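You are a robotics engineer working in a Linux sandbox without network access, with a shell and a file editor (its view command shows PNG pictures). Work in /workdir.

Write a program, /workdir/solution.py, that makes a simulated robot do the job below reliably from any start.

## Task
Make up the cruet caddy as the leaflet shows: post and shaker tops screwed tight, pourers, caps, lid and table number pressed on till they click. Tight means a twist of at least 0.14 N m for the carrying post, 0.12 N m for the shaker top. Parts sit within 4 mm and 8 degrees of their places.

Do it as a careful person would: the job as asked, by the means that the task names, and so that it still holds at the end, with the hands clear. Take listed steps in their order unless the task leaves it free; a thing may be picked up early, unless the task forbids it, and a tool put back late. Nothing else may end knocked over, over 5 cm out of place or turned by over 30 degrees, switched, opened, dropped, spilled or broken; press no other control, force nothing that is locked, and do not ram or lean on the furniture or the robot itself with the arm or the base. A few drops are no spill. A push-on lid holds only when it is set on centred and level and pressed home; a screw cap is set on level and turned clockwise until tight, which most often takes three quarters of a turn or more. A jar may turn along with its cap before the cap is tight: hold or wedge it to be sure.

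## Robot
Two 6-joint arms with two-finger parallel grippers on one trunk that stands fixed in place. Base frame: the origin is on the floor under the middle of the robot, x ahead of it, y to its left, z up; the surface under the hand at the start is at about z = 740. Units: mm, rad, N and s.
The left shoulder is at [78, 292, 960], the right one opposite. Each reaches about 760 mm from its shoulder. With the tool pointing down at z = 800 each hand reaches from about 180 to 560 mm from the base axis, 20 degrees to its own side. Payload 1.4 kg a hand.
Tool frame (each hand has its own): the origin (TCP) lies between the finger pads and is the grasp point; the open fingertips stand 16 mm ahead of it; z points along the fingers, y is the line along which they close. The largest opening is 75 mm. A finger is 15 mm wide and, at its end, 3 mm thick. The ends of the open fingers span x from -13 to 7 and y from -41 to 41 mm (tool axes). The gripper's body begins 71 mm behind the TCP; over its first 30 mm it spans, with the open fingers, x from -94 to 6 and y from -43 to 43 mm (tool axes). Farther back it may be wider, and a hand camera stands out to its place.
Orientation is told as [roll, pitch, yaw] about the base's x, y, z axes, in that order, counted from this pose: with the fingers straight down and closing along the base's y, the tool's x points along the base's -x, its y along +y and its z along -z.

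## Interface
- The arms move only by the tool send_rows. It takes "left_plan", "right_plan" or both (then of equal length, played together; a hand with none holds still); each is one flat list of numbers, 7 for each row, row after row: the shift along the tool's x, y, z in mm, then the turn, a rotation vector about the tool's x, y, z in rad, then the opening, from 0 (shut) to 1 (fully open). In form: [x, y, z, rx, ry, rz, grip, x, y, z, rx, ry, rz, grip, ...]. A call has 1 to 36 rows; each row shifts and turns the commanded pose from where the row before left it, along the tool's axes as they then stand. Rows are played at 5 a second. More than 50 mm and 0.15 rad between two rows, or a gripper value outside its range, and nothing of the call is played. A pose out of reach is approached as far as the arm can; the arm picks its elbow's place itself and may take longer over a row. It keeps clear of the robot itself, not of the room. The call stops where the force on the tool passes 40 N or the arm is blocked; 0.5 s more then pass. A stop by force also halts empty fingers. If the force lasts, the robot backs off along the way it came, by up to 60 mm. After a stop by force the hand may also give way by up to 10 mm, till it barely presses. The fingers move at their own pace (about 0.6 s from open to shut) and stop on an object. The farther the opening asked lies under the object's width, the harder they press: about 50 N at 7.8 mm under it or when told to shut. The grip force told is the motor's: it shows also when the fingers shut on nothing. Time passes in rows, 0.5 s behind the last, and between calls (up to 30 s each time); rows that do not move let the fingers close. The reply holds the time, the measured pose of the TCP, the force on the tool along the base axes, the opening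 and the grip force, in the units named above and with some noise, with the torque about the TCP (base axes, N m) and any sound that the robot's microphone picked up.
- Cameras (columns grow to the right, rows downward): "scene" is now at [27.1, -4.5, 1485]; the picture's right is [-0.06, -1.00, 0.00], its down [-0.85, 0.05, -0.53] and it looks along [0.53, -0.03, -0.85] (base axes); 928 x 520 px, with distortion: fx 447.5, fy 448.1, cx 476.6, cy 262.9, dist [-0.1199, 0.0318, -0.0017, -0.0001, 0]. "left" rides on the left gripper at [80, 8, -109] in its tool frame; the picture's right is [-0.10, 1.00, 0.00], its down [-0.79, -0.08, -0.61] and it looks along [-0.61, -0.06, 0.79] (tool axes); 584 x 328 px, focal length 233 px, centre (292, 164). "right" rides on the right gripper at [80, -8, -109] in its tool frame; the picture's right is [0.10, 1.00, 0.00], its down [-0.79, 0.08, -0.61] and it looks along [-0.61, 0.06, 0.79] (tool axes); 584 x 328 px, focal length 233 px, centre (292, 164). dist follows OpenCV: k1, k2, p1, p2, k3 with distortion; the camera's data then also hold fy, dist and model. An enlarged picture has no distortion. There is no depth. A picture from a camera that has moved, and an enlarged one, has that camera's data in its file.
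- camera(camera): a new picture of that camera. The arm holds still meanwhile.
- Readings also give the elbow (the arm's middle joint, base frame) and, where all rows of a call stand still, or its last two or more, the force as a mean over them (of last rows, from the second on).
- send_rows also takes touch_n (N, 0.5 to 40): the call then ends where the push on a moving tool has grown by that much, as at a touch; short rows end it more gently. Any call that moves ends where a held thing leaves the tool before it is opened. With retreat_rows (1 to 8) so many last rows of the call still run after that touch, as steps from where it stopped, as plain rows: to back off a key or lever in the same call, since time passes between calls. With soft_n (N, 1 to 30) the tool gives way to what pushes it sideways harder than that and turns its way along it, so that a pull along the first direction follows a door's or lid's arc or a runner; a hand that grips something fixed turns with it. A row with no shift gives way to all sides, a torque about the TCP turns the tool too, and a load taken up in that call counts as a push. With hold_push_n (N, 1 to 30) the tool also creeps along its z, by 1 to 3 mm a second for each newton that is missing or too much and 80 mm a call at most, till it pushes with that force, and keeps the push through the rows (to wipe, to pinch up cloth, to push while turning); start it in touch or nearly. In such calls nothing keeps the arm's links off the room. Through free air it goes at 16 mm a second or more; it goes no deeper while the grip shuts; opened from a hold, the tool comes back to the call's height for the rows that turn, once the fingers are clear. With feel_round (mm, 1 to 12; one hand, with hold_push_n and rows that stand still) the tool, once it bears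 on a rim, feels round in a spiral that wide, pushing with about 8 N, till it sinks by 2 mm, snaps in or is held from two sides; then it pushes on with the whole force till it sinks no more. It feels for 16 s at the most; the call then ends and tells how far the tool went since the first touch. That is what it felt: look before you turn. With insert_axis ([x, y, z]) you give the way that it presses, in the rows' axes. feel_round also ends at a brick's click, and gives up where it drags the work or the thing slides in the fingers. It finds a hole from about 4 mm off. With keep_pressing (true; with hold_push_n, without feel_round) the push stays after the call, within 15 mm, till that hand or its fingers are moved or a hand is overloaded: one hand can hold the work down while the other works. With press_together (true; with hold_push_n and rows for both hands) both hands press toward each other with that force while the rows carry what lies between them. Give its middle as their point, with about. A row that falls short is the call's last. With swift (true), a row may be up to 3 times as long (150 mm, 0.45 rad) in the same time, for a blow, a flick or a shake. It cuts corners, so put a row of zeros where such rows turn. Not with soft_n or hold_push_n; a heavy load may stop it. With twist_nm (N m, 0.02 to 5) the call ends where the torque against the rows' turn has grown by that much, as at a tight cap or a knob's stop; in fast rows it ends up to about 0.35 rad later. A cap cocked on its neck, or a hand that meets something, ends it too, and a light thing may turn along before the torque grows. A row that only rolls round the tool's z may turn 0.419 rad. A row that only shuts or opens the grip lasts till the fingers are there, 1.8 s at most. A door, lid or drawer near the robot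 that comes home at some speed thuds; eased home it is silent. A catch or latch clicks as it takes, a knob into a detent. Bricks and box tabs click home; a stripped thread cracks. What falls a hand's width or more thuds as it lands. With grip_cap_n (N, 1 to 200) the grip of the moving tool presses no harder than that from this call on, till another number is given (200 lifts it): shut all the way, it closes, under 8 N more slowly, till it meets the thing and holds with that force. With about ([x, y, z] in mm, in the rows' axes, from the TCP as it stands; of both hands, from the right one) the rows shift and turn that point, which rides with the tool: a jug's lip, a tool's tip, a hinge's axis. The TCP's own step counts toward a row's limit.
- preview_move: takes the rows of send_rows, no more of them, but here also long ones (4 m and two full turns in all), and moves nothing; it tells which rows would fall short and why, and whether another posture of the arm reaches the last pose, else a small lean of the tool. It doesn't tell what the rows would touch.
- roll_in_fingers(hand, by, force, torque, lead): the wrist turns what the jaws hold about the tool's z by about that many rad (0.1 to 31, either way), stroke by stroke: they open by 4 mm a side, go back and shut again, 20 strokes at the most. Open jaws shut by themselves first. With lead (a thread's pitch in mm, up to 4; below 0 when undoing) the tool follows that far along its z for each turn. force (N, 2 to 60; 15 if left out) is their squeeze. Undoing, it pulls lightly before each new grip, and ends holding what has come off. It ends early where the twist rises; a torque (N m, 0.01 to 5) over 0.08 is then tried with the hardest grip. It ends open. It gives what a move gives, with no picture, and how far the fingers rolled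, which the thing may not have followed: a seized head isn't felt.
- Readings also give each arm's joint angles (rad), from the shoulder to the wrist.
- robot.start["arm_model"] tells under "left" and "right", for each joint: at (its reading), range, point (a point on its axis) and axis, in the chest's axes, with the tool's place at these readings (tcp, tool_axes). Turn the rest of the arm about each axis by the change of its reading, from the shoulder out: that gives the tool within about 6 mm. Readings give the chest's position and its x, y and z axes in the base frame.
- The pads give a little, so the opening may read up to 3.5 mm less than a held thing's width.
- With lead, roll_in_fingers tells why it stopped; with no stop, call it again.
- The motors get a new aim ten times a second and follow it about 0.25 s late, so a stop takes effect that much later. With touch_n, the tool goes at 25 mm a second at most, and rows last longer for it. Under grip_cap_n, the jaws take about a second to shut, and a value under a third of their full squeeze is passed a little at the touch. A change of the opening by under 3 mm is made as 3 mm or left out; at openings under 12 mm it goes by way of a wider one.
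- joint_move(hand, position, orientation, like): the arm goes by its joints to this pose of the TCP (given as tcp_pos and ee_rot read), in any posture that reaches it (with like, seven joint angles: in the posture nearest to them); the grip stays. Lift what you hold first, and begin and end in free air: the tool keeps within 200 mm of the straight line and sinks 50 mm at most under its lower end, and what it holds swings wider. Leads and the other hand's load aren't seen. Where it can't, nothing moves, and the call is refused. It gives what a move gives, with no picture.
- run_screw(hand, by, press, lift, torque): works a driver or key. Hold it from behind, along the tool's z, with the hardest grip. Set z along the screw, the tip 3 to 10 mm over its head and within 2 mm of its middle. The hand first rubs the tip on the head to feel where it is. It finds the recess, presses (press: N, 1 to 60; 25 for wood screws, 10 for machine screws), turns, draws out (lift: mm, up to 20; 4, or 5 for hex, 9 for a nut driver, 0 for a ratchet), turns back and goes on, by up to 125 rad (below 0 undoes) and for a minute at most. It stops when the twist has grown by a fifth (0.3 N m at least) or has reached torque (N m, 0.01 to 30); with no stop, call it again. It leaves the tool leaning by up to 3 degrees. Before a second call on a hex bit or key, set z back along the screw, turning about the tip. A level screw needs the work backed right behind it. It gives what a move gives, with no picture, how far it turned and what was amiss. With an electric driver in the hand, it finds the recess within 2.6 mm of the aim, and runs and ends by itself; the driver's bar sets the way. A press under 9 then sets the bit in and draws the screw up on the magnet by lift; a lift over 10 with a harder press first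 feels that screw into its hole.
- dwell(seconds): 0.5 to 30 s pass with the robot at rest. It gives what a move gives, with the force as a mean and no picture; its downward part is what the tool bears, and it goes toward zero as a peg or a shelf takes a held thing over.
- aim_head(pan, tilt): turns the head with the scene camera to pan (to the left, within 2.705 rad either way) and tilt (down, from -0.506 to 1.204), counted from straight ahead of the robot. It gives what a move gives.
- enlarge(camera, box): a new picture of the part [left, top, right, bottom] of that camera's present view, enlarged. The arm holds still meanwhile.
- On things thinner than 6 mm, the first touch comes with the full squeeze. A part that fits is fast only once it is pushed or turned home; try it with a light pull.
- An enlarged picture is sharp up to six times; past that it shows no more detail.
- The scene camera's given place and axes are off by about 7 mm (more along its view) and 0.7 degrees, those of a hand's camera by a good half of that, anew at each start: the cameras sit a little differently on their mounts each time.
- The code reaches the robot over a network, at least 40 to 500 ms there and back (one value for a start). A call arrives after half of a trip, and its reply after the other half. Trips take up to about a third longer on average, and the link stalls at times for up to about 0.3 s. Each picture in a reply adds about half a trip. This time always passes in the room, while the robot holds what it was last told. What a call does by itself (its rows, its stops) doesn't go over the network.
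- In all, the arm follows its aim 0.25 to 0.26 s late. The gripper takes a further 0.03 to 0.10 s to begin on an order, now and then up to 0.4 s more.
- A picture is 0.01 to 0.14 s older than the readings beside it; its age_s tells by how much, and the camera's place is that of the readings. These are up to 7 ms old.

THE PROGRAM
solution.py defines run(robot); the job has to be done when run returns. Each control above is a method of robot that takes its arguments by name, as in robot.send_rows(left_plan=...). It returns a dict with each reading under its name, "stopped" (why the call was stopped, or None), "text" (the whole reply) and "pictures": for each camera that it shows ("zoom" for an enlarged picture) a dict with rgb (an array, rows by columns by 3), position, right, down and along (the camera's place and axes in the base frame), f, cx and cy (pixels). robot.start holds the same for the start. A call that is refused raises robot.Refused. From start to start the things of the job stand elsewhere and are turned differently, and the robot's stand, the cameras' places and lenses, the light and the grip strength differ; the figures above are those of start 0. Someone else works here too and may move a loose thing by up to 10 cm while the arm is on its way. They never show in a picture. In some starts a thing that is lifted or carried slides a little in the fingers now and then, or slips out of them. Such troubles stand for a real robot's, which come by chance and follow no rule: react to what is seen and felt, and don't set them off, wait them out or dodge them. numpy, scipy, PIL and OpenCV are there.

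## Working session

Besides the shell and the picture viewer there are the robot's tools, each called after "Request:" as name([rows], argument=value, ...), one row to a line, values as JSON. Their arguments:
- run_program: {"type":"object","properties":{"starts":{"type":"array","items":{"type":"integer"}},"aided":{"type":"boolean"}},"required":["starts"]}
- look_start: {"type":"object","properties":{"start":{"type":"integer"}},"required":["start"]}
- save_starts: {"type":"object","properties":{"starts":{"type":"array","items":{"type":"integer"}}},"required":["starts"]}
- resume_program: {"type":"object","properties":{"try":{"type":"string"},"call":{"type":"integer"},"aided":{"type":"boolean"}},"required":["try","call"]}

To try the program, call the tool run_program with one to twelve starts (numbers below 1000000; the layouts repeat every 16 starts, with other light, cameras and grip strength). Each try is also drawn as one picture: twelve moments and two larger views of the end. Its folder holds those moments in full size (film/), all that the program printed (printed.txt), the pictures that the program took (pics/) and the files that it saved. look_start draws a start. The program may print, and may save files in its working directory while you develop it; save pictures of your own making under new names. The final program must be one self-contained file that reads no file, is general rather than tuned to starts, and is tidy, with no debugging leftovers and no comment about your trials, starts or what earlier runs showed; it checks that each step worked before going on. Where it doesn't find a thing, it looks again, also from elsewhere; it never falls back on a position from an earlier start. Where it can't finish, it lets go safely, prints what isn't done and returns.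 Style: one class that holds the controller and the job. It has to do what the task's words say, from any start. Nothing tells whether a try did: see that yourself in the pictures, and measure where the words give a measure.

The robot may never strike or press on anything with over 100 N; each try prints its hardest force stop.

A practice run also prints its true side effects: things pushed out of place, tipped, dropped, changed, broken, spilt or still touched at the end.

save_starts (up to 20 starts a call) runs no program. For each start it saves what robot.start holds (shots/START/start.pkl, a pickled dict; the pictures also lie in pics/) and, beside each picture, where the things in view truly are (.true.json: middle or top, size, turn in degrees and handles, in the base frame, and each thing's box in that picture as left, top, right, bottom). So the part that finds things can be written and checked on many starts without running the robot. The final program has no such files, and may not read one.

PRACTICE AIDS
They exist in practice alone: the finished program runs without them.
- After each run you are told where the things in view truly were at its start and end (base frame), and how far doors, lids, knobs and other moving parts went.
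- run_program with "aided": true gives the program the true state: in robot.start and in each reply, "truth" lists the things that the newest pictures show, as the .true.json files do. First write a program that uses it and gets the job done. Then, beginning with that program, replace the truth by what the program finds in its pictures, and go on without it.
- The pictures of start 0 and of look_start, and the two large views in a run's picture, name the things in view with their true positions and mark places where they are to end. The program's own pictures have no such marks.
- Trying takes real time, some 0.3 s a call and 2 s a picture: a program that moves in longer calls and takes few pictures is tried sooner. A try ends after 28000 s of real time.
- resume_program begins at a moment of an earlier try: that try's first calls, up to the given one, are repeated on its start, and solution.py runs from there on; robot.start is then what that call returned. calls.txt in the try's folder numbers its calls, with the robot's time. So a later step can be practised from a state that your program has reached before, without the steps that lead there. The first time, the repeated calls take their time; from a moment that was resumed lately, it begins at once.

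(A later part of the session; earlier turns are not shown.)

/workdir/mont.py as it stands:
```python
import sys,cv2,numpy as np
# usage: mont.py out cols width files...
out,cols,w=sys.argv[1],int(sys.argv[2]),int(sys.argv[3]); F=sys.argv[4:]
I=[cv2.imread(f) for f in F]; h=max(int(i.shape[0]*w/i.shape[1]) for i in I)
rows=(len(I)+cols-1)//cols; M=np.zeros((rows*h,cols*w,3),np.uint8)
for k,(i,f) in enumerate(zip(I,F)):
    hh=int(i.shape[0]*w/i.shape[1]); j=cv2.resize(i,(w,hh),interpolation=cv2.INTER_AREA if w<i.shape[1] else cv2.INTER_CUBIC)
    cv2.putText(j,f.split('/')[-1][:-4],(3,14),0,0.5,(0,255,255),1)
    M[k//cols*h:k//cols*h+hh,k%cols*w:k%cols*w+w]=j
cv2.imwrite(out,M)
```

View /workdir/tmp/a.png

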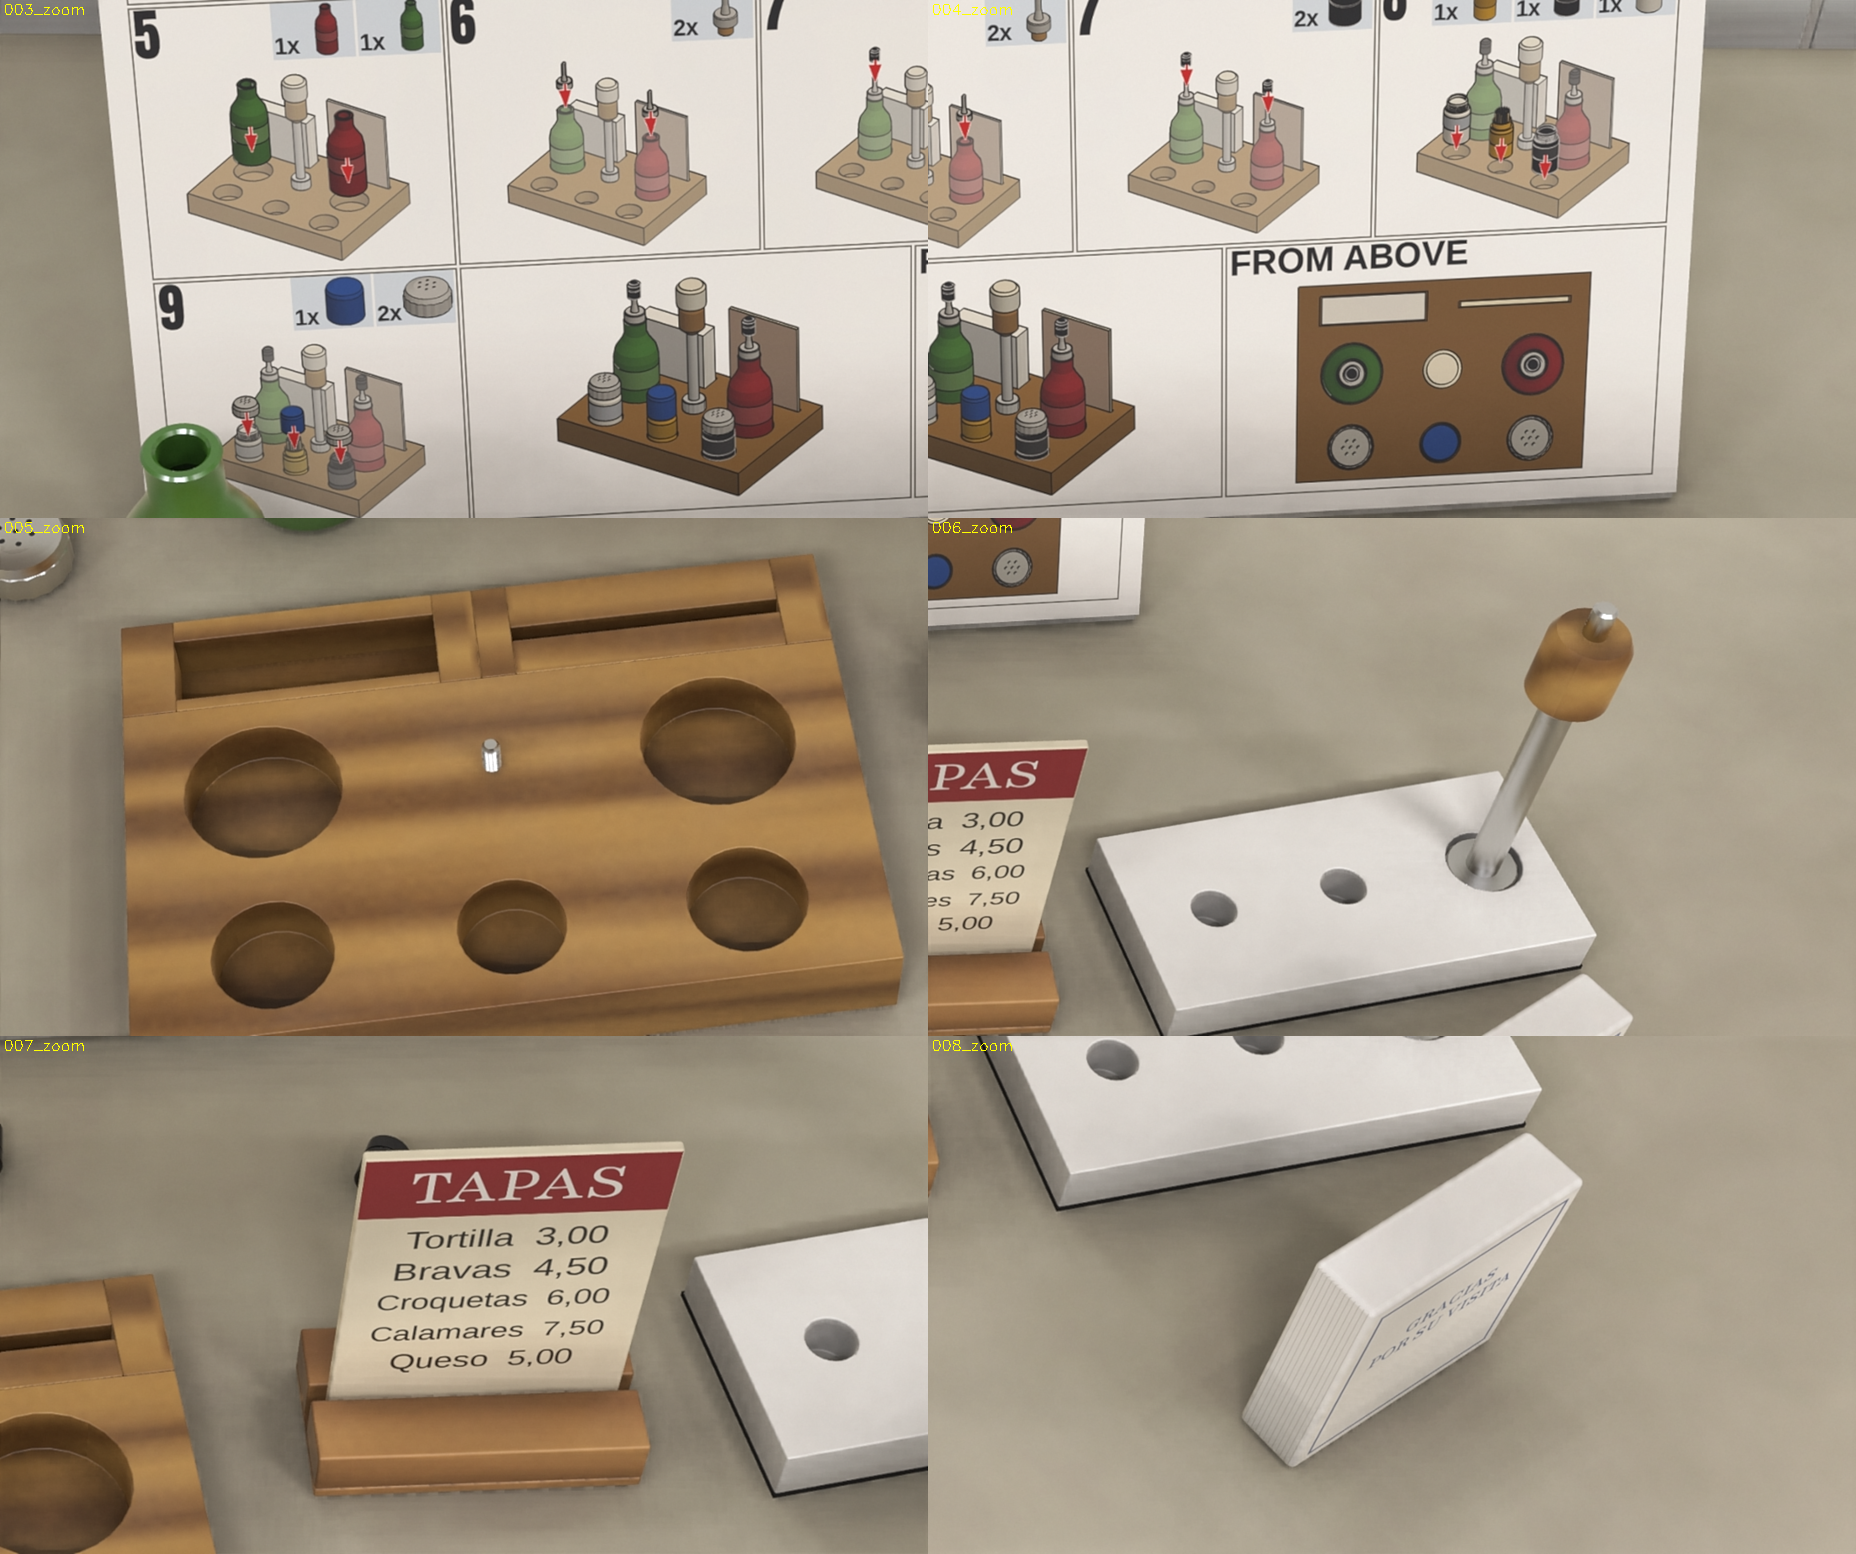

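View /workdir/tmp/b.png

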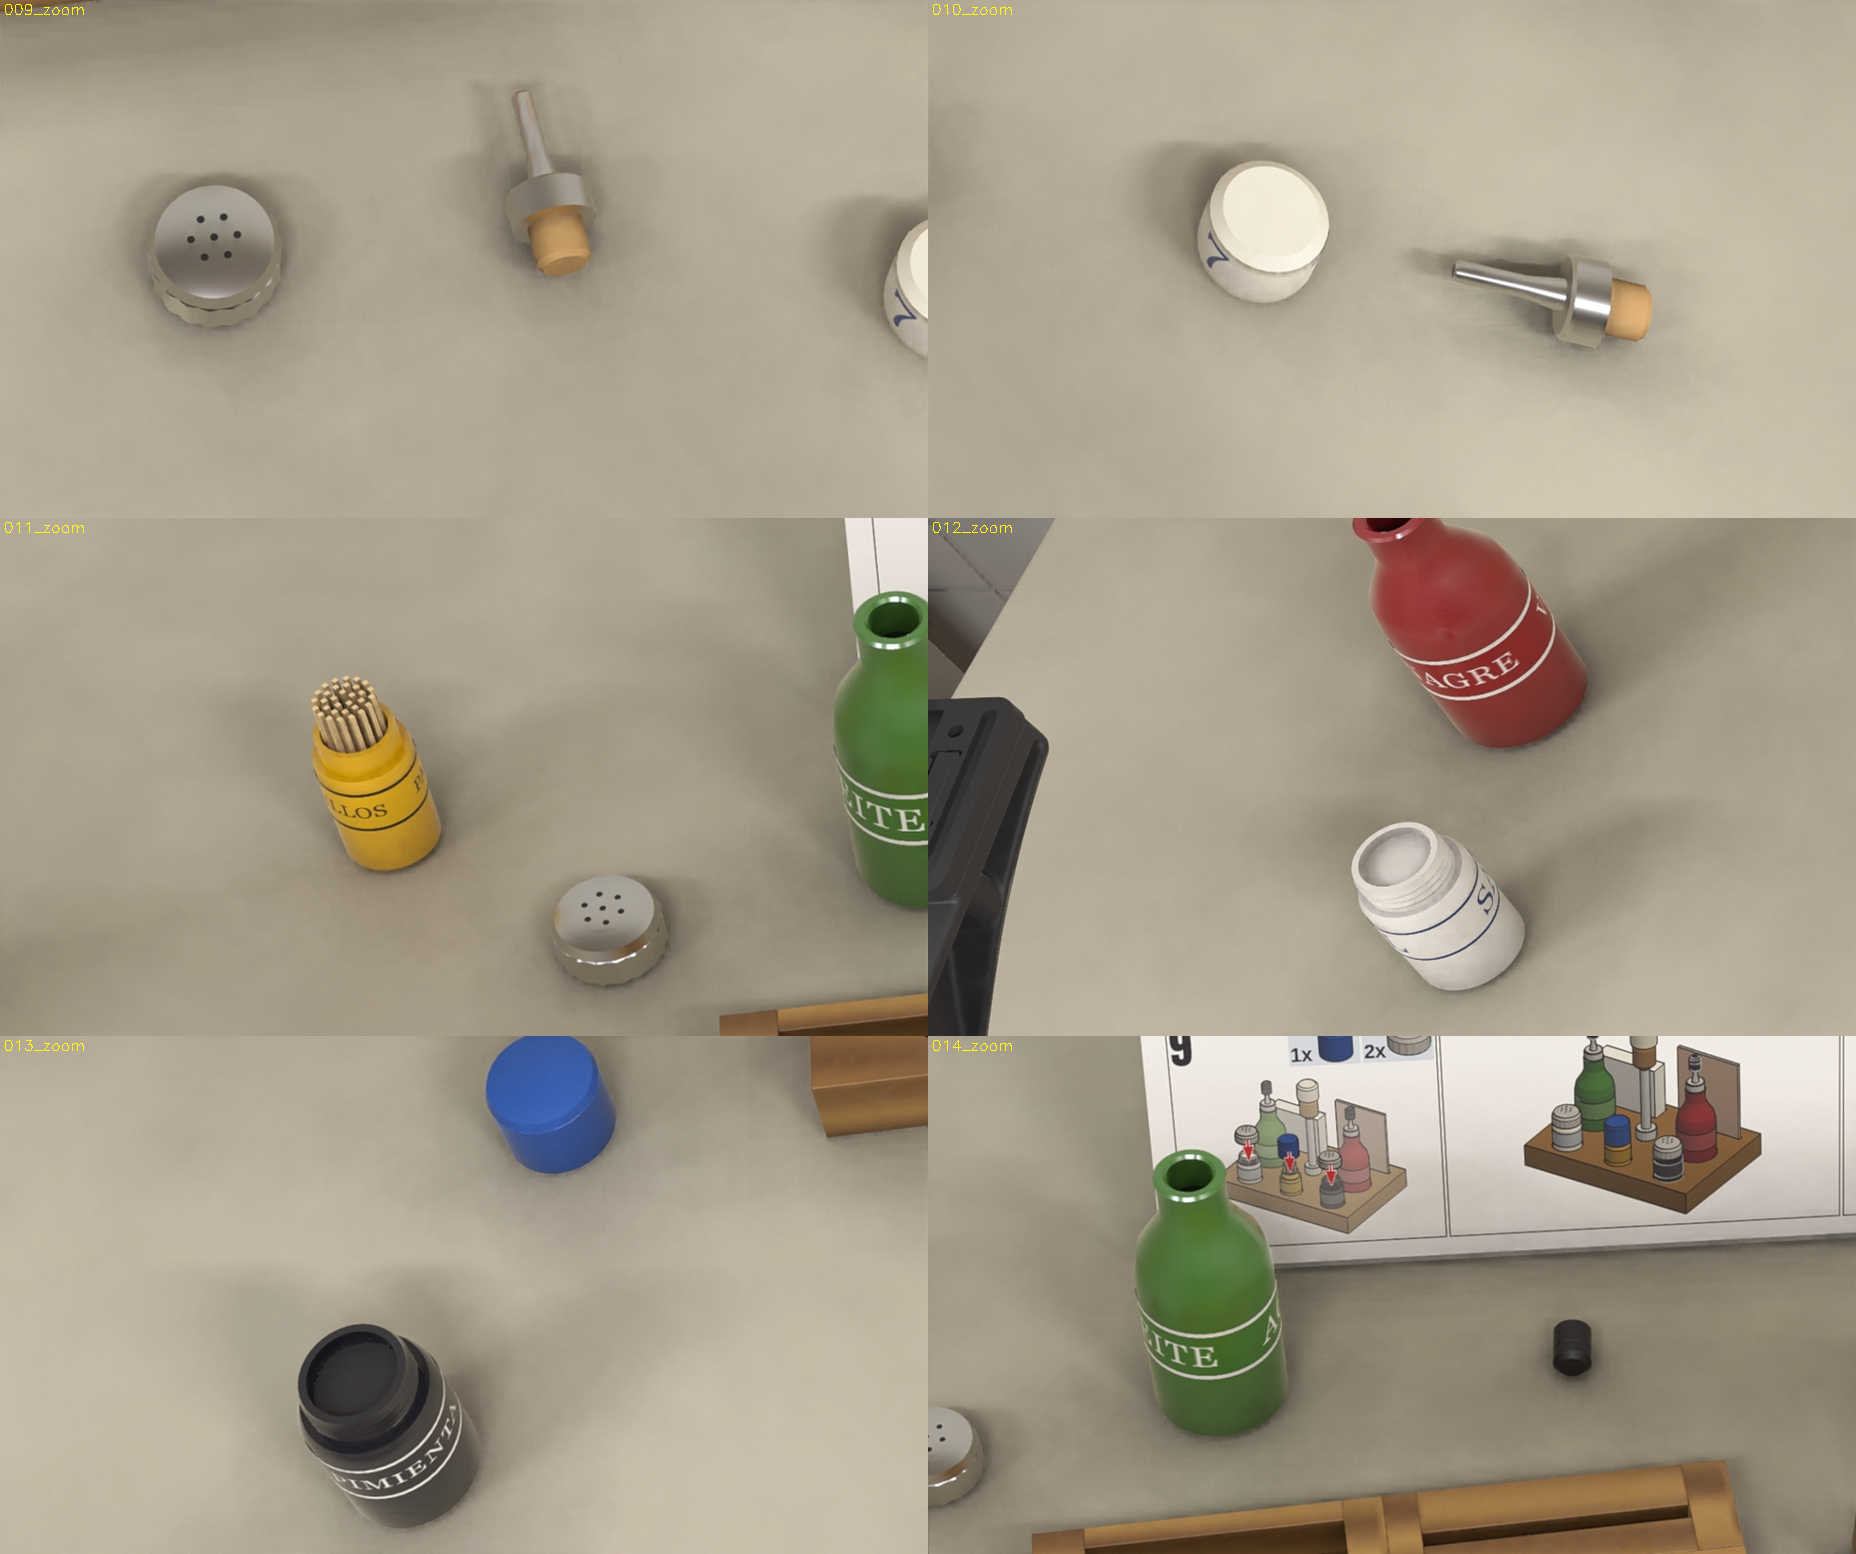

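```bash
cd /workdir
cat > lib.py <<'E'
import numpy as np, cv2, time
from scipy.spatial.transform import Rotation as Rot
DOWN=np.diag([-1.,1,-1])
def rv(v): return Rot.from_rotvec(v).as_matrix()
def vr(R): return Rot.from_matrix(R).as_rotvec()
def Rz(a): return rv([0,0,a])
def Ry(a): return rv([0,a,0])
def Rx(a): return rv([a,0,0])
def pose(r,h): return np.array(r[h+'_tcp_pos'],float), Rot.from_euler('xyz',r[h+'_ee_rot']).as_matrix()@DOWN
SIDE={'left':1,'right':-1}
def fk(h,q):
    s=SIDE[h]; q1,q2,_,q3,q4,q5,q6=q
    R=Rz(-s*q1); p=np.array([60,300*s,960.])+R@[20,0,0]; P=[p]
    R=R@Ry(q2); p=p+R@[0,0,264]; P.append(p)
    R=R@Ry(q3-np.pi/2); p=p+R@[245,0,60]; P.append(p)
    R=R@Ry(q4-np.pi/2); p=p+R@[0,0,-74]; P.append(p)
    R=R@Rx(s*(q5-np.pi/2))@Rz(s*q6); p=p+R@[-44,0,-166.3]
    return p,R@DOWN,P
def ik(h,p,R):
    s=SIDE[h]; w=p-166.3*R[:,2]-44*R[:,0]-[60,300*s,960]
    az=np.arctan2(w[1],w[0]); L=Rz(-az)@R@DOWN; u=L[:,2]
    a5=np.arcsin(-u[1]); b=np.arctan2(u[0],u[2]); M=(Ry(b)@Rx(a5)).T@L; a6=np.arctan2(M[1,0],M[0,0])
    r=np.hypot(w[0],w[1])-20+74*np.sin(b); z=w[2]+74*np.cos(b); d=np.hypot(r,z); l2=np.hypot(245,60)
    c=(d*d-264**2-l2*l2)/(2*264*l2)
    if abs(c)>1: return None
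    e=np.arccos(c); q2=np.arctan2(r,z)-np.arctan2(l2*np.sin(e),264+l2*np.cos(e)); q3=e+np.arctan2(60,245)
    return np.array([-s*az,q2,0,q3,b+np.pi-q2-q3,np.pi/2+s*a5,s*a6])
LO=np.array([-2.583,-1.535,0,.035,-1.535,.035,-2.059]);HI=np.array([3.019,2.059,0,3.054,1.535,3.106,2.059])
def ok(h,p,R):
    q=ik(h,np.array(p,float),R); return q is not None and (q>=LO).all() and (q<=HI).all()
E
python3 -c "
from lib import *
import pickle
np.set_printoptions(precision=3,suppress=True,linewidth=150)
for s in range(3):
  d=pickle.load(open(f'shots/{s}/start.pkl','rb'))
  for h in SIDE:
    p,R=pose(d,h); p2,R2,_=fk(h,d[h+'_joint angles']); print(p-p2,vr(R.T@R2),ik(h,p,R)-d[h+'_joint angles'])
for z in (750,800,850,900,950,1000):
  print(z,[(t,[ (min(l),max(l)) for l in [[r for r in range(100,900,5) if ok('left',[60+r,300,z],Ry(-np.radians(t))@DOWN)] or [0]]][0]) for t in (-45,-30,-15,0,15,30,45,60,90)])
"
cat > solution.py <<'E'
import sys; sys.path.insert(0,'/workdir')
from lib import *
import pickle,os
np.set_printoptions(precision=3,suppress=True,linewidth=150)
def run(robot):
    print(os.getcwd(), os.listdir('.'))
    r=robot.start; h='left'; p,R=pose(r,h)
    def go(p2,R2,g=1,**k):
        nonlocal p,R,r
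        p2=np.array(p2,float); w=vr(R.T@R2); n=max(1,int(np.ceil(max(np.linalg.norm(p2-p)/40,np.linalg.norm(w)/0.12))))
        rows=[];Rk=R
        for i in range(n):
            rows+=list(Rk.T@(p2-p)/n)+list(w/n)+[g]; Rk=Rk@rv(w/n)
        t=time.time(); r=robot.send_rows(left_plan=[float(x) for x in rows],**k); p,R=p2,R2
        a,B=pose(r,h); print(n,round(time.time()-t,1),r['clock'],list(r['pictures']),p,a-p,np.degrees(vr(B@R.T)),r['left_force'],r['left_torque'],r['stopped'])
    go([400,200,950],DOWN); print(r['text'])
    go(p,R);go(p,R)
    for d in ([1,0,0],[0,1,0],[0,0,1]):
        for s in (1,1,1,1,-1,-1,-1,-1):
            go(p+2*s*np.array(d),R)
    t=time.time(); r=robot.dwell(seconds=1); print(time.time()-t, r['text'])
    t=time.time(); r=robot.camera(camera='left'); print(time.time()-t, r['text'])
    t=time.time(); r=robot.enlarge(camera='left',box=[146,82,438,246]); print(time.time()-t, r['text'],r['pictures']['zoom']['rgb'].shape)
    t=time.time(); r=robot.enlarge(camera='left',box=[0,0,584,328]); print(time.time()-t, r['text'],r['pictures']['zoom']['rgb'].shape)
    t=time.time(); r=robot.enlarge(camera='left',box=[192,64,392,264]); print(time.time()-t, r['text'],r['pictures']['zoom']['rgb'].shape)
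    t=time.time(); r=robot.enlarge(camera='scene',box=[192,64,392,264]); print(time.time()-t, r['text'],r['pictures']['zoom']['rgb'].shape)
    r=robot.preview_move(left_plan=[0,0,300,0,0,0,1]); print(r)
E
```

```text
[-0.363  0.034 -0.175] [ 0.002 -0.    -0.   ] [ 0.001 -0.001  0.     0.001  0.     0.001  0.001]
[-0.158 -0.124 -0.146] [-0.    -0.001 -0.001] [-0.     0.001  0.     0.     0.     0.001  0.001]
[ 0.03  -0.131 -0.086] [ 0.001 -0.    -0.002] [ 0.001 -0.     0.     0.001 -0.     0.001 -0.001]
[0.286 0.366 0.113] [0.    0.001 0.001] [ 0.001 -0.001  0.     0.     0.    -0.001  0.   ]
[0.111 0.065 0.187] [ 0.     0.001 -0.   ] [ 0.    -0.     0.    -0.001  0.    -0.     0.   ]
[0.049 0.287 0.465] [0.001 0.    0.001] [ 0.    -0.     0.    -0.002  0.002 -0.001 -0.001]
750 [(-45, (100, 285)), (-30, (100, 355)), (-15, (100, 425)), (0, (100, 490)), (15, (120, 550)), (30, (185, 615)), (45, (245, 670)), (60, (325, 715)), (90, (585, 745))]
800 [(-45, (100, 265)), (-30, (100, 340)), (-15, (100, 420)), (0, (100, 485)), (15, (100, 545)), (30, (155, 610)), (45, (235, 670)), (60, (295, 720)), (90, (565, 760))]
850 [(-45, (100, 230)), (-30, (100, 310)), (-15, (100, 395)), (0, (100, 470)), (15, (100, 535)), (30, (100, 600)), (45, (135, 665)), (60, (280, 720)), (90, (530, 770))]
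900 [(-45, (100, 175)), (-30, (100, 265)), (-15, (100, 360)), (0, (100, 450)), (15, (100, 520)), (30, (100, 585)), (45, (115, 655)), (60, (180, 710)), (90, (465, 775))]
950 [(-45, (0, 0)), (-30, (100, 165)), (-15, (100, 300)), (0, (100, 415)), (15, (100, 500)), (30, (100, 565)), (45, (100, 635)), (60, (155, 700)), (90, (340, 775))]
1000 [(-45, (0, 0)), (-30, (0, 0)), (-15, (0, 0)), (0, (100, 350)), (15, (100, 465)), (30, (100, 540)), (45, (100, 615)), (60, (125, 680)), (90, (240, 765))]
```

Request:
run_program(starts=[8], aided=true)

```text
start 8: the program ran to its end; ended at 30 s after 34 calls; force stops 0; side effects: none; picture: runs/005_start8/film.png
truly, at the start (base frame, mm): cruet caddy block middle [528.0, 59.0, 761.0], turned -81.0 degrees; ceramic oil cruet middle [682.0, 136.0, 796.0], turned -145.0 degrees; ceramic vinegar cruet middle [554.0, 490.0, 796.0], turned 79.0 degrees; salt shaker middle [447.0, 472.0, 771.0], turned -145.0 degrees; pepper shaker middle [329.0, 265.0, 771.0], turned 127.0 degrees; toothpick pot middle [688.0, 317.0, 774.0], turned -129.0 degrees; napkin pack middle [504.0, -320.0, 782.0], turned -57.0 degrees; tapas menu middle [592.0, -144.0, 806.0], turned -87.0 degrees; carrying post middle [634.0, -359.0, 818.0], turned -77.0 degrees; table number middle [356.0, -173.0, 752.0], turned -32.0 degrees; steel pourer middle [386.0, -66.0, 751.0], turned 11.0 degrees; pourer cap middle [697.0, 7.0, 747.0], turned -180.0 degrees; steel pourer middle [340.0, -249.0, 751.0], turned 76.0 degrees; pourer cap middle [692.0, -125.0, 747.0], turned -21.0 degrees; shaker top middle [365.0, 22.0, 749.0], turned -143.0 degrees; shaker top middle [643.0, 236.0, 749.0], turned 19.0 degrees
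truly, at the end (base frame, mm): cruet caddy block middle [528.0, 59.0, 761.0], turned -81.0 degrees; ceramic oil cruet middle [682.0, 136.0, 796.0], turned -145.0 degrees; ceramic vinegar cruet middle [554.0, 490.0, 796.0], turned 79.0 degrees; salt shaker middle [447.0, 472.0, 771.0], turned -145.0 degrees; pepper shaker middle [329.0, 265.0, 771.0], turned 127.0 degrees; toothpick pot middle [688.0, 317.0, 774.0], turned -129.0 degrees; napkin pack middle [504.0, -320.0, 782.0], turned -57.0 degrees; tapas menu middle [592.0, -144.0, 806.0], turned -87.0 degrees; carrying post middle [634.0, -359.0, 818.0], turned -77.0 degrees; table number middle [356.0, -173.0, 752.0], turned -32.0 degrees; steel pourer middle [386.0, -66.0, 751.0], turned 11.0 degrees; pourer cap middle [697.0, 7.0, 747.0], turned -180.0 degrees; steel pourer middle [340.0, -249.0, 751.0], turned 76.0 degrees; pourer cap middle [692.0, -125.0, 747.0], turned -21.0 degrees; shaker top middle [365.0, 22.0, 749.0], turned -143.0 degrees; shaker top middle [643.0, 236.0, 749.0], turned 19.0 degrees
s own (328, 584, 3)
0.7818458080291748 2.46 times; it has an f, cx and cy of its own (518, 928, 3)
{'stopped': None, 'text': 'every row is in reach', 'every row is in reach': '', 'truth': [{'name': 'cruet caddy block', 'centre': [528.0, 59.0, 761.0], 'size': [240.0, 164.0, 42.0], 'yaw': -81.0, 'tilt': 0, 'foot_top_z': [740.0, 782.0]}, {'name': 'ceramic oil cruet', 'centre': [682.0, 136.0, 796.0], 'size': [49.0, 49.0, 112.0], 'yaw': -145.0, 'tilt': 0, 'foot_top_z': [740.0, 852.0]}, {'name': 'ceramic vinegar cruet', 'centre': [554.0, 490.0, 796.0], 'size': [49.0, 49.0, 112.0], 'yaw': 79.0, 'tilt': 0, 'foot_top_z': [740.0, 852.0]}, {'name': 'salt shaker', 'centre': [447.0, 472.0, 771.0], 'size': [36.0, 36.0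, 62.0], 'yaw': -145.0, 'tilt': 0, 'foot_top_z': [740.0, 802.0]}, {'name': 'pepper shaker', 'centre': [329.0, 265.0, 771.0], 'size': [36.0, 36.0, 62.0], 'yaw': 127.0, 'tilt': 0, 'foot_top_z': [740.0, 802.0]}, {'name': 'toothpick pot', 'centre': [688.0, 317.0, 774.0], 'size': [32.0, 32.0, 68.0], 'yaw': -129.0, 'tilt': 0, 'foot_top_z': [740.0, 808.0]}, {'name': 'napkin pack', 'centre': [504.0, -320.0, 782.0], 'size': [85.0, 22.0, 85.0], 'yaw': -57.0, 'tilt': 0, 'foot_top_z': [740.0, 825.0]}, {'name': 'tapas menu', 'centre': [592.0, -144.0, 806.0], 'size': [89.0, 4.0, 125.0], 'yaw': -87.0, 'tilt': 0, 'foot_top_z': [744.0, 869.0]}, {'name': 'carrying post', 'centre': [634.0, -359.0, 818.0], 'size': [28.0, 28.0, 148.0], 'yaw': -77.0, 'tilt': 0, 'foot_top_z': [744.0, 892.0]}, {'name': 'table number', 'centre': [356.0, -173.0, 752.0], 'size': [32.0, 32.0, 25.0], 'yaw': -32.0, 'tilt': 0, 'foot_top_z': [740.0, 765.0]}, {'name': 'steel pourer', 'centre': [386.0, -66.0, 751.0], 'size': [23.0, 23.0, 51.0], 'yaw': 11.0, 'tilt': 90, 'foot_top_z': [740.0, 763.0]}, {'name': 'pourer cap', 'centre': [697.0, 7.0, 747.0], 'size': [14.0, 14.0, 18.0], 'yaw': -180.0, 'tilt': 90, 'foot_top_z': [740.0, 754.0]}, {'name': 'steel pourer', 'centre': [340.0, -249.0, 751.0], 'size': [23.0, 23.0, 51.0], 'yaw': 76.0, 'tilt': 90, 'foot_top_z': [740.0, 763.0]}, {'name': 'pourer cap', 'centre': [692.0, -125.0, 747.0], 'size': [14.0, 14.0, 18.0], 'yaw': -21.0, 'tilt': 90, 'foot_top_z': [740.0, 754.0]}, {'name': 'shaker top', 'centre': [365.0, 22.0, 749.0], 'size': [35.0, 35.0, 18.0], 'yaw': -143.0, 'tilt': 0, 'foot_top_z': [740.0, 758.0]}, {'name': 'shaker top', 'centre': [643.0, 236.0, 749.0], 'size': [35.0, 35.0, 18.0], 'yaw': 19.0, 'tilt': 0, 'foot_top_z': [740.0, 758.0]}], 'pictures': {}}
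```

```bash
cd /workdir; cut -c1-220 runs/005_start8/printed.txt | head -80; ls runs/005_start8/pics
```

```text
/workdir/runs/005_start8 ['.link', 'solution.py', 'printed.txt', 'pics']
8 0.5 2.2 [] [400. 200. 950.] [-1.2 -0.2  1.4] [-0.114  0.115 -0.286] [-4.7, 1.8, -2.1] [-0.02, -0.04, -0.06] None
clock: 2.2
left_tcp_pos: [398.8, 199.8, 951.4]
left_ee_rot: [-0.002, 0.002, -0.005]
left_force: [-4.7, 1.8, -2.1]
left_torque: [-0.02, -0.04, -0.06]
left_width: 75.0
left_grip_force: 0.1
left_joint angles: [0.257, 0.49, 0.0, 1.326, 1.326, 1.569, 0.25]
left_elbow: [199.0, 263.0, 1192.9]
right_tcp_pos: [262.1, -456.4, 963.7]
right_ee_rot: [-0.005, 0.011, -0.002]
right_force: [0.4, -0.6, -0.2]
right_torque: [0.01, -0.01, 0.0]
right_width: 75.0
right_grip_force: 0.0
right_joint angles: [-0.56, 0.082, 0.0, 1.806, 1.258, 1.581, -0.559]
right_elbow: [95.1, -322.0, 1223.0]
left joints allow a turn about the tool's z of: [2.443, -1.745]
chest position: [-0.1, -0.0, 959.9]
chest axes: [[1.0, 0.0, 0.0], [0.0, 1.0, 0.0], [0.0, 0.0, 1.0]]
head pan, tilt: [-0.028, 1.077]
1 0.2 3.1 [] [400. 200. 950.] [-0.2 -0.9  0.9] [-0.114  0.115 -0.401] [-4.6, 1.2, -1.8] [-0.04, -0.03, -0.08] None
1 0.2 4.0 [] [400. 200. 950.] [-0.2 -0.9  0.9] [-0.114  0.115 -0.401] [-3.9, 1.3, -1.3] [-0.06, -0.02, -0.03] None
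1 0.2 5.0 [] [402. 200. 950.] [ 0.1 -1.5  1.1] [-0.114  0.115 -0.286] [-5.2, 1.3, -1.5] [-0.05, -0.01, 0.0] None
1 0.3 6.0 [] [404. 200. 950.] [ 0.1 -1.8  0.5] [-0.115  0.    -0.286] [-4.7, 0.5, -2.7] [-0.05, -0.03, -0.02] None
1 0.6 7.0 [] [406. 200. 950.] [-0.8 -1.7  0.8] [-0.115  0.    -0.286] [-4.6, 1.7, -1.4] [-0.05, -0.01, -0.01] None
1 0.2 7.9 [] [408. 200. 950.] [-0.8 -2.   0. ] [-0.114  0.115 -0.229] [-4.7, 1.0, -1.6] [-0.06, -0.05, 0.03] None
1 0.2 8.8 [] [406. 200. 950.] [-0.9 -1.3 -1.1] [ 0.     0.286 -0.172] [4.5, -1.8, 1.1] [-0.02, 0.0, -0.02] None
1 0.2 9.7 [] [404. 200. 950.] [-0.6 -0.9 -0.7] [ 0.001  0.458 -0.172] [4.9, -1.6, 1.5] [0.0, 0.06, -0.01] None
1 0.2 10.6 [] [402. 200. 950.] [ 0.4 -0.6 -1.1] [ 0.001  0.458 -0.172] [6.6, -1.9, 0.3] [-0.03, 0.06, -0.03] None
1 0.2 11.5 [] [400. 200. 950.] [ 0.  -0.3 -0.5] [ 0.115  0.573 -0.172] [5.4, -1.3, 0.8] [-0.02, 0.08, -0.04] None
1 0.5 12.5 [] [400. 202. 950.] [-0.3 -1.  -0.4] [ 0.     0.401 -0.115] [6.9, -2.5, 1.6] [0.01, 0.04, 0.03] None
1 0.2 13.4 [] [400. 204. 950.] [-0.1 -0.2 -0.4] [-0.     0.286  0.115] [3.4, -1.9, 0.6] [-0.02, 0.0, 0.04] None
1 0.2 14.3 [] [400. 206. 950.] [-0.6  0.1 -0.8] [-0.     0.286  0.115] [4.8, -0.4, 2.2] [0.0, 0.03, 0.0] None
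1 0.2 15.2 [] [400. 208. 950.] [-0.8 -0.3 -0.4] [-0.     0.286  0.115] [2.9, -1.6, 0.7] [0.04, 0.01, 0.01] None
1 0.2 16.1 [] [400. 206. 950.] [-0.5 -0.3  0.1] [-0.114  0.115 -0.114] [4.6, -0.1, 1.5] [0.05, 0.05, -0.02] None
1 0.2 17.1 [] [400. 204. 950.] [0.7 0.8 1.4] [-0.115 -0.114 -0.229] [-3.9, 1.3, -1.6] [-0.01, 0.0, -0.03] None
1 0.5 18.0 [] [400. 202. 950.] [0.1 0.3 1. ] [-0.115 -0.114 -0.287] [-4.5, 1.4, -2.5] [-0.05, -0.06, -0.04] None
1 0.2 18.9 [] [400. 200. 950.] [0.8 0.1 0.6] [-0.058 -0.114 -0.401] [-3.7, 2.3, -1.6] [-0.04, 0.03, -0.03] None
1 0.2 19.8 [] [400. 200. 952.] [1.3 0.3 1.1] [-0.172 -0.114 -0.401] [-4.4, 0.5, -1.3] [-0.04, 0.02, -0.05] None
1 0.2 20.7 [] [400. 200. 954.] [1.6 0.2 0.4] [-0.172 -0.171 -0.401] [-5.3, 1.2, -1.4] [-0.04, -0.04, -0.05] None
1 0.2 21.6 [] [400. 200. 956.] [1.8 0.  1.3] [-0.172 -0.171 -0.401] [-4.3, 0.8, -1.1] [-0.03, -0.03, -0.02] None
1 0.2 22.5 [] [400. 200. 958.] [0.7 0.3 0.2] [-0.057  0.    -0.401] [-0.3, 1.1, -1.3] [-0.03, -0.04, -0.08] None
1 0.5 23.4 [] [400. 200. 956.] [-0.4  0.4  0. ] [-0.114  0.172 -0.401] [4.0, 0.3, 1.6] [0.01, 0.05, -0.04] None
1 0.2 24.3 [] [400. 200. 954.] [-0.5  0.   1.2] [-0.057  0.229 -0.286] [3.6, -0.4, 1.5] [-0.03, 0.04, -0.01] None
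1 0.2 25.3 [] [400. 200. 952.] [-0.5  0.2  0.6] [-0.057  0.229 -0.286] [4.1, -0.7, 1.4] [0.0, 0.03, -0.02] None
1 0.2 26.2 [] [400. 200. 950.] [-0.8  0.5  0.4] [-0.057  0.287 -0.286] [5.9, -0.8, 1.1] [-0.01, 0.09, -0.02] None
0.33720993995666504 clock: 28.0
left_tcp_pos: [399.0, 200.6, 950.1]
left_ee_rot: [0.0, 0.005, -0.005]
left_force: [2.0, 0.4, 0.6]
left_mean force: [3.72, -0.62, 0.96]
left_torque: [0.0, 0.03, -0.04]
left_width: 75.0
left_grip_force: 0.0
left_joint angles: [0.255, 0.492, 0.0, 1.33, 1.325, 1.569, 0.248]
left_elbow: [200.0, 263.9, 1193.0]
right_tcp_pos: [262.2, -456.3, 963.7]
right_ee_rot: [-0.005, 0.011, -0.002]
right_force: [-0.7, -1.5, -0.9]
right_mean force: [-0.01, -0.09, -0.18]
right_torque: [0.03, 0.03, -0.02]
right_width: 75.0
right_grip_force: 0.1
right_joint angles: [-0.56, 0.082, 0.0, 1.806, 1.258, 1.581, -0.559]
right_elbow: [95.1, -322.0, 1223.0]
chest position: [-0.1, -0.0, 959.9]
chest axes: [[1.0, 0.0, 0.0], [0.0, 1.0, 0.0], [0.0, 0.0, 1.0]]
head pan, tilt: [-0.028, 1.077]
0.6748895645141602 taken
0.38930320739746094 2.00 times; it has an f, cx and cy of its own (328, 584, 3)
0.4043416976928711 1.00 times; it has an f, cx and cy of its own (328, 584, 3)
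0.3914508819580078 1.64 times; it has an f, cx and cy of its own (328, 584, 3)
0.7818458080291748 2.46 times; it has an f, cx and cy of its own (518, 928, 3)
{'stopped': None, 'text': 'every row is in reach', 'every row is in reach': '', 'truth': [{'name': 'cruet caddy block', 'centre': [528.0, 59.0, 761.0], 'size': [240.0, 164.0, 42.0], 'yaw': -81.0, 'tilt': 0, 'foot_top_z':
000_left.json
000_left.png
000_right.json
000_right.png
000_scene.json
000_scene.png
034_left.json
034_left.png
035_zoom.json
035_zoom.png
036_zoom.json
036_zoom.png
037_zoom.json
037_zoom.png
038_zoom.json
038_zoom.png
```

```bash
cd /workdir; cat >> lib.py <<'E'
import pickle
class Dev:
    def __init__(s,robot):
        s.robot=robot; s.r=robot.start; s.cmd={h:pose(s.r,h) for h in SIDE}; s.g={h:1. for h in SIDE}; s.log=[]; s.n=0
    def go(s,h,p2=None,R2=None,g=None,v=40,w=0.12,pad=0,**k):
        p,R=s.cmd[h]; p2=p if p2 is None else np.array(p2,float); R2=R if R2 is None else R2
        if g is not None: s.g[h]=g
        W=vr(R.T@R2); n=max(1,int(np.ceil(max(np.linalg.norm(p2-p)/v,np.linalg.norm(W)/w))))
        rows=[];Rk=R
        for i in range(n):
            rows.append(list(Rk.T@(p2-p)/n)+list(W/n)+[s.g[h]]); Rk=Rk@rv(W/n)
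        rows+=[[0]*6+[s.g[h]]]*pad
        for i in range(0,len(rows),36):
            s.r=s.robot.send_rows(**{h+'_plan':[float(x) for r in rows[i:i+36] for x in r]},**k)
        s.cmd[h]=(p2,R2)
        if s.r['stopped']: print('STOP',s.r['stopped']); s.cmd[h]=pose(s.r,h)
        return s.r
    def shot(s,cam,box=None,tag=''):
        r=s.robot.enlarge(camera=cam,box=[float(b) for b in box]) if box is not None else s.robot.camera(camera=cam)
        p=dict(r['pictures']['zoom' if box is not None else cam]); 
        p.update(cam=cam,tag=tag,state={k:v for k,v in s.r.items() if k not in('pictures','text','truth')},truth=r.get('truth'))
        s.log.append(p); return p
    def save(s): pickle.dump(s.log,open('log.pkl','wb'))
def proj(p,X):
    R=np.array([p['right'],p['down'],p['along']]); c=(np.array(X,float)-p['position'])@R.T
    x,y=c[...,0]/c[...,2],c[...,1]/c[...,2]
    if 'dist' not in p: return np.stack([p['f']*x+p['cx'],p['f']*y+p['cy']],-1)
    k1,k2,p1,p2,k3=p['dist']; r2=x*x+y*y; g=1+k1*r2+k2*r2*r2
    return np.stack([p['f']*(x*g+2*p1*x*y+p2*(r2+2*x*x))+p['cx'], p['fy']*(y*g+p1*(r2+2*y*y)+2*p2*x*y)+p['cy']],-1)
def boxat(p,X,w):
    u,v=proj(p,X); H,W=p['rgb'].shape[:2]; h=w*H/W
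    u=np.clip(u,w/2,W-w/2); v=np.clip(v,h/2,H-h/2)
    return [u-w/2,v-h/2,u+w/2,v+h/2]
E
cat > solution.py <<'E'
import sys; sys.path.insert(0,'/workdir')
from lib import *
np.set_printoptions(precision=3,suppress=True,linewidth=150)
def run(robot):
    d=Dev(robot); h='left'
    robot.aim_head(pan=0.1,tilt=0.95)
    P=np.array([330,120,960.])
    for g in (1,0.5,0.15,0):
        d.go(h,P,DOWN,g=g,pad=4)
        d.shot(h); d.shot(h,[146,82,438,246])
    S=d.shot('scene')
    for R,g in [(DOWN,1),(Rz(-0.35)@Ry(-0.9)@DOWN@Rz(0),1),(Rz(0.35)@Ry(-0.9)@DOWN,0),(Rz(-0.35)@Ry(-0.7)@DOWN@Rz(1.57),1),(Rz(-0.35)@Ry(-0.7)@DOWN@Rz(-1.57),1),(Rz(-0.35)@Ry(-0.7)@DOWN@Rz(-1.57),0)]:
        Q=P if R is DOWN else np.array([480,130,1000.])
        print(ok(h,Q,R))
        d.go(h,Q,R,g=g,pad=4)
        d.shot('scene',boxat(S,Q-R[:,2]*80,420))
    # from the other hand
    d.go(h,[330,60,960],DOWN,g=1)
    R=Rz(1.57)@Ry(-0.9)@DOWN; Q=[330,-110,990]; print(ok('right',Q,R))
    d.go('right',[330,-300,990],Rz(.8)@Ry(-.5)@DOWN)
    d.go('right',Q,R); d.shot('right')
    d.go(h,[330,60,1000],DOWN); d.shot('right')
    d.save()
E
```

```text
(no output)
```

Request:
run_program(starts=[8])

```text
start 8: the program ran to its end; ended at 47 s after 32 calls; force stops 0; side effects: none; picture: runs/006_start8/film.png
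truly, at the start (base frame, mm): cruet caddy block middle [528.0, 59.0, 761.0], turned -81.0 degrees; ceramic oil cruet middle [682.0, 136.0, 796.0], turned -145.0 degrees; ceramic vinegar cruet middle [554.0, 490.0, 796.0], turned 79.0 degrees; salt shaker middle [447.0, 472.0, 771.0], turned -145.0 degrees; pepper shaker middle [329.0, 265.0, 771.0], turned 127.0 degrees; toothpick pot middle [688.0, 317.0, 774.0], turned -129.0 degrees; napkin pack middle [504.0, -320.0, 782.0], turned -57.0 degrees; tapas menu middle [592.0, -144.0, 806.0], turned -87.0 degrees; carrying post middle [634.0, -359.0, 818.0], turned -77.0 degrees; table number middle [356.0, -173.0, 752.0], turned -32.0 degrees; steel pourer middle [386.0, -66.0, 751.0], turned 11.0 degrees; pourer cap middle [697.0, 7.0, 747.0], turned -180.0 degrees; steel pourer middle [340.0, -249.0, 751.0], turned 76.0 degrees; pourer cap middle [692.0, -125.0, 747.0], turned -21.0 degrees; shaker top middle [365.0, 22.0, 749.0], turned -143.0 degrees; shaker top middle [643.0, 236.0, 749.0], turned 19.0 degrees
truly, at the end (base frame, mm): cruet caddy block middle [528.0, 59.0, 761.0], turned -81.0 degrees; ceramic oil cruet middle [682.0, 136.0, 796.0], turned -145.0 degrees; ceramic vinegar cruet middle [554.0, 490.0, 796.0], turned 79.0 degrees; salt shaker middle [447.0, 472.0, 771.0], turned -145.0 degrees; pepper shaker middle [329.0, 265.0, 771.0], turned 127.0 degrees; toothpick pot middle [688.0, 317.0, 774.0], turned -129.0 degrees; napkin pack middle [504.0, -320.0, 782.0], turned -57.0 degrees; tapas menu middle [592.0, -144.0, 806.0], turned -87.0 degrees; carrying post middle [634.0, -359.0, 818.0], turned -77.0 degrees; table number middle [356.0, -173.0, 752.0], turned -32.0 degrees; steel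 pourer middle [386.0, -66.0, 751.0], turned 11.0 degrees; pourer cap middle [697.0, 7.0, 747.0], turned -180.0 degrees; steel pourer middle [340.0, -249.0, 751.0], turned 76.0 degrees; pourer cap middle [692.0, -125.0, 747.0], turned -21.0 degrees; shaker top middle [365.0, 22.0, 749.0], turned -143.0 degrees; shaker top middle [643.0, 236.0, 749.0], turned 19.0 degrees
True
True
True
True
True
True
True
```

```bash
cd /workdir; P=runs/006_start8/pics; ls $P/*.png | xargs -n1 basename | tr '\n' ' '; L=($(ls $P/*.png | tail -n +4)); python3 mont.py tmp/a.png 3 584 ${L[0]} ${L[1]} ${L[3]} ${L[6]} ${L[7]} ${L[16]};  python3 mont.py tmp/b.png 2 800 ${L[@]:9:6}
```

```text
000_left.png 000_right.png 000_scene.png 003_left.png 004_zoom.png 007_left.png 008_zoom.png 010_left.png 011_zoom.png 013_left.png 015_zoom.png 016_scene.png 018_zoom.png 021_zoom.png 023_zoom.png 026_zoom.png 029_zoom.png 031_zoom.png 036_right.png 039_right.png 
```

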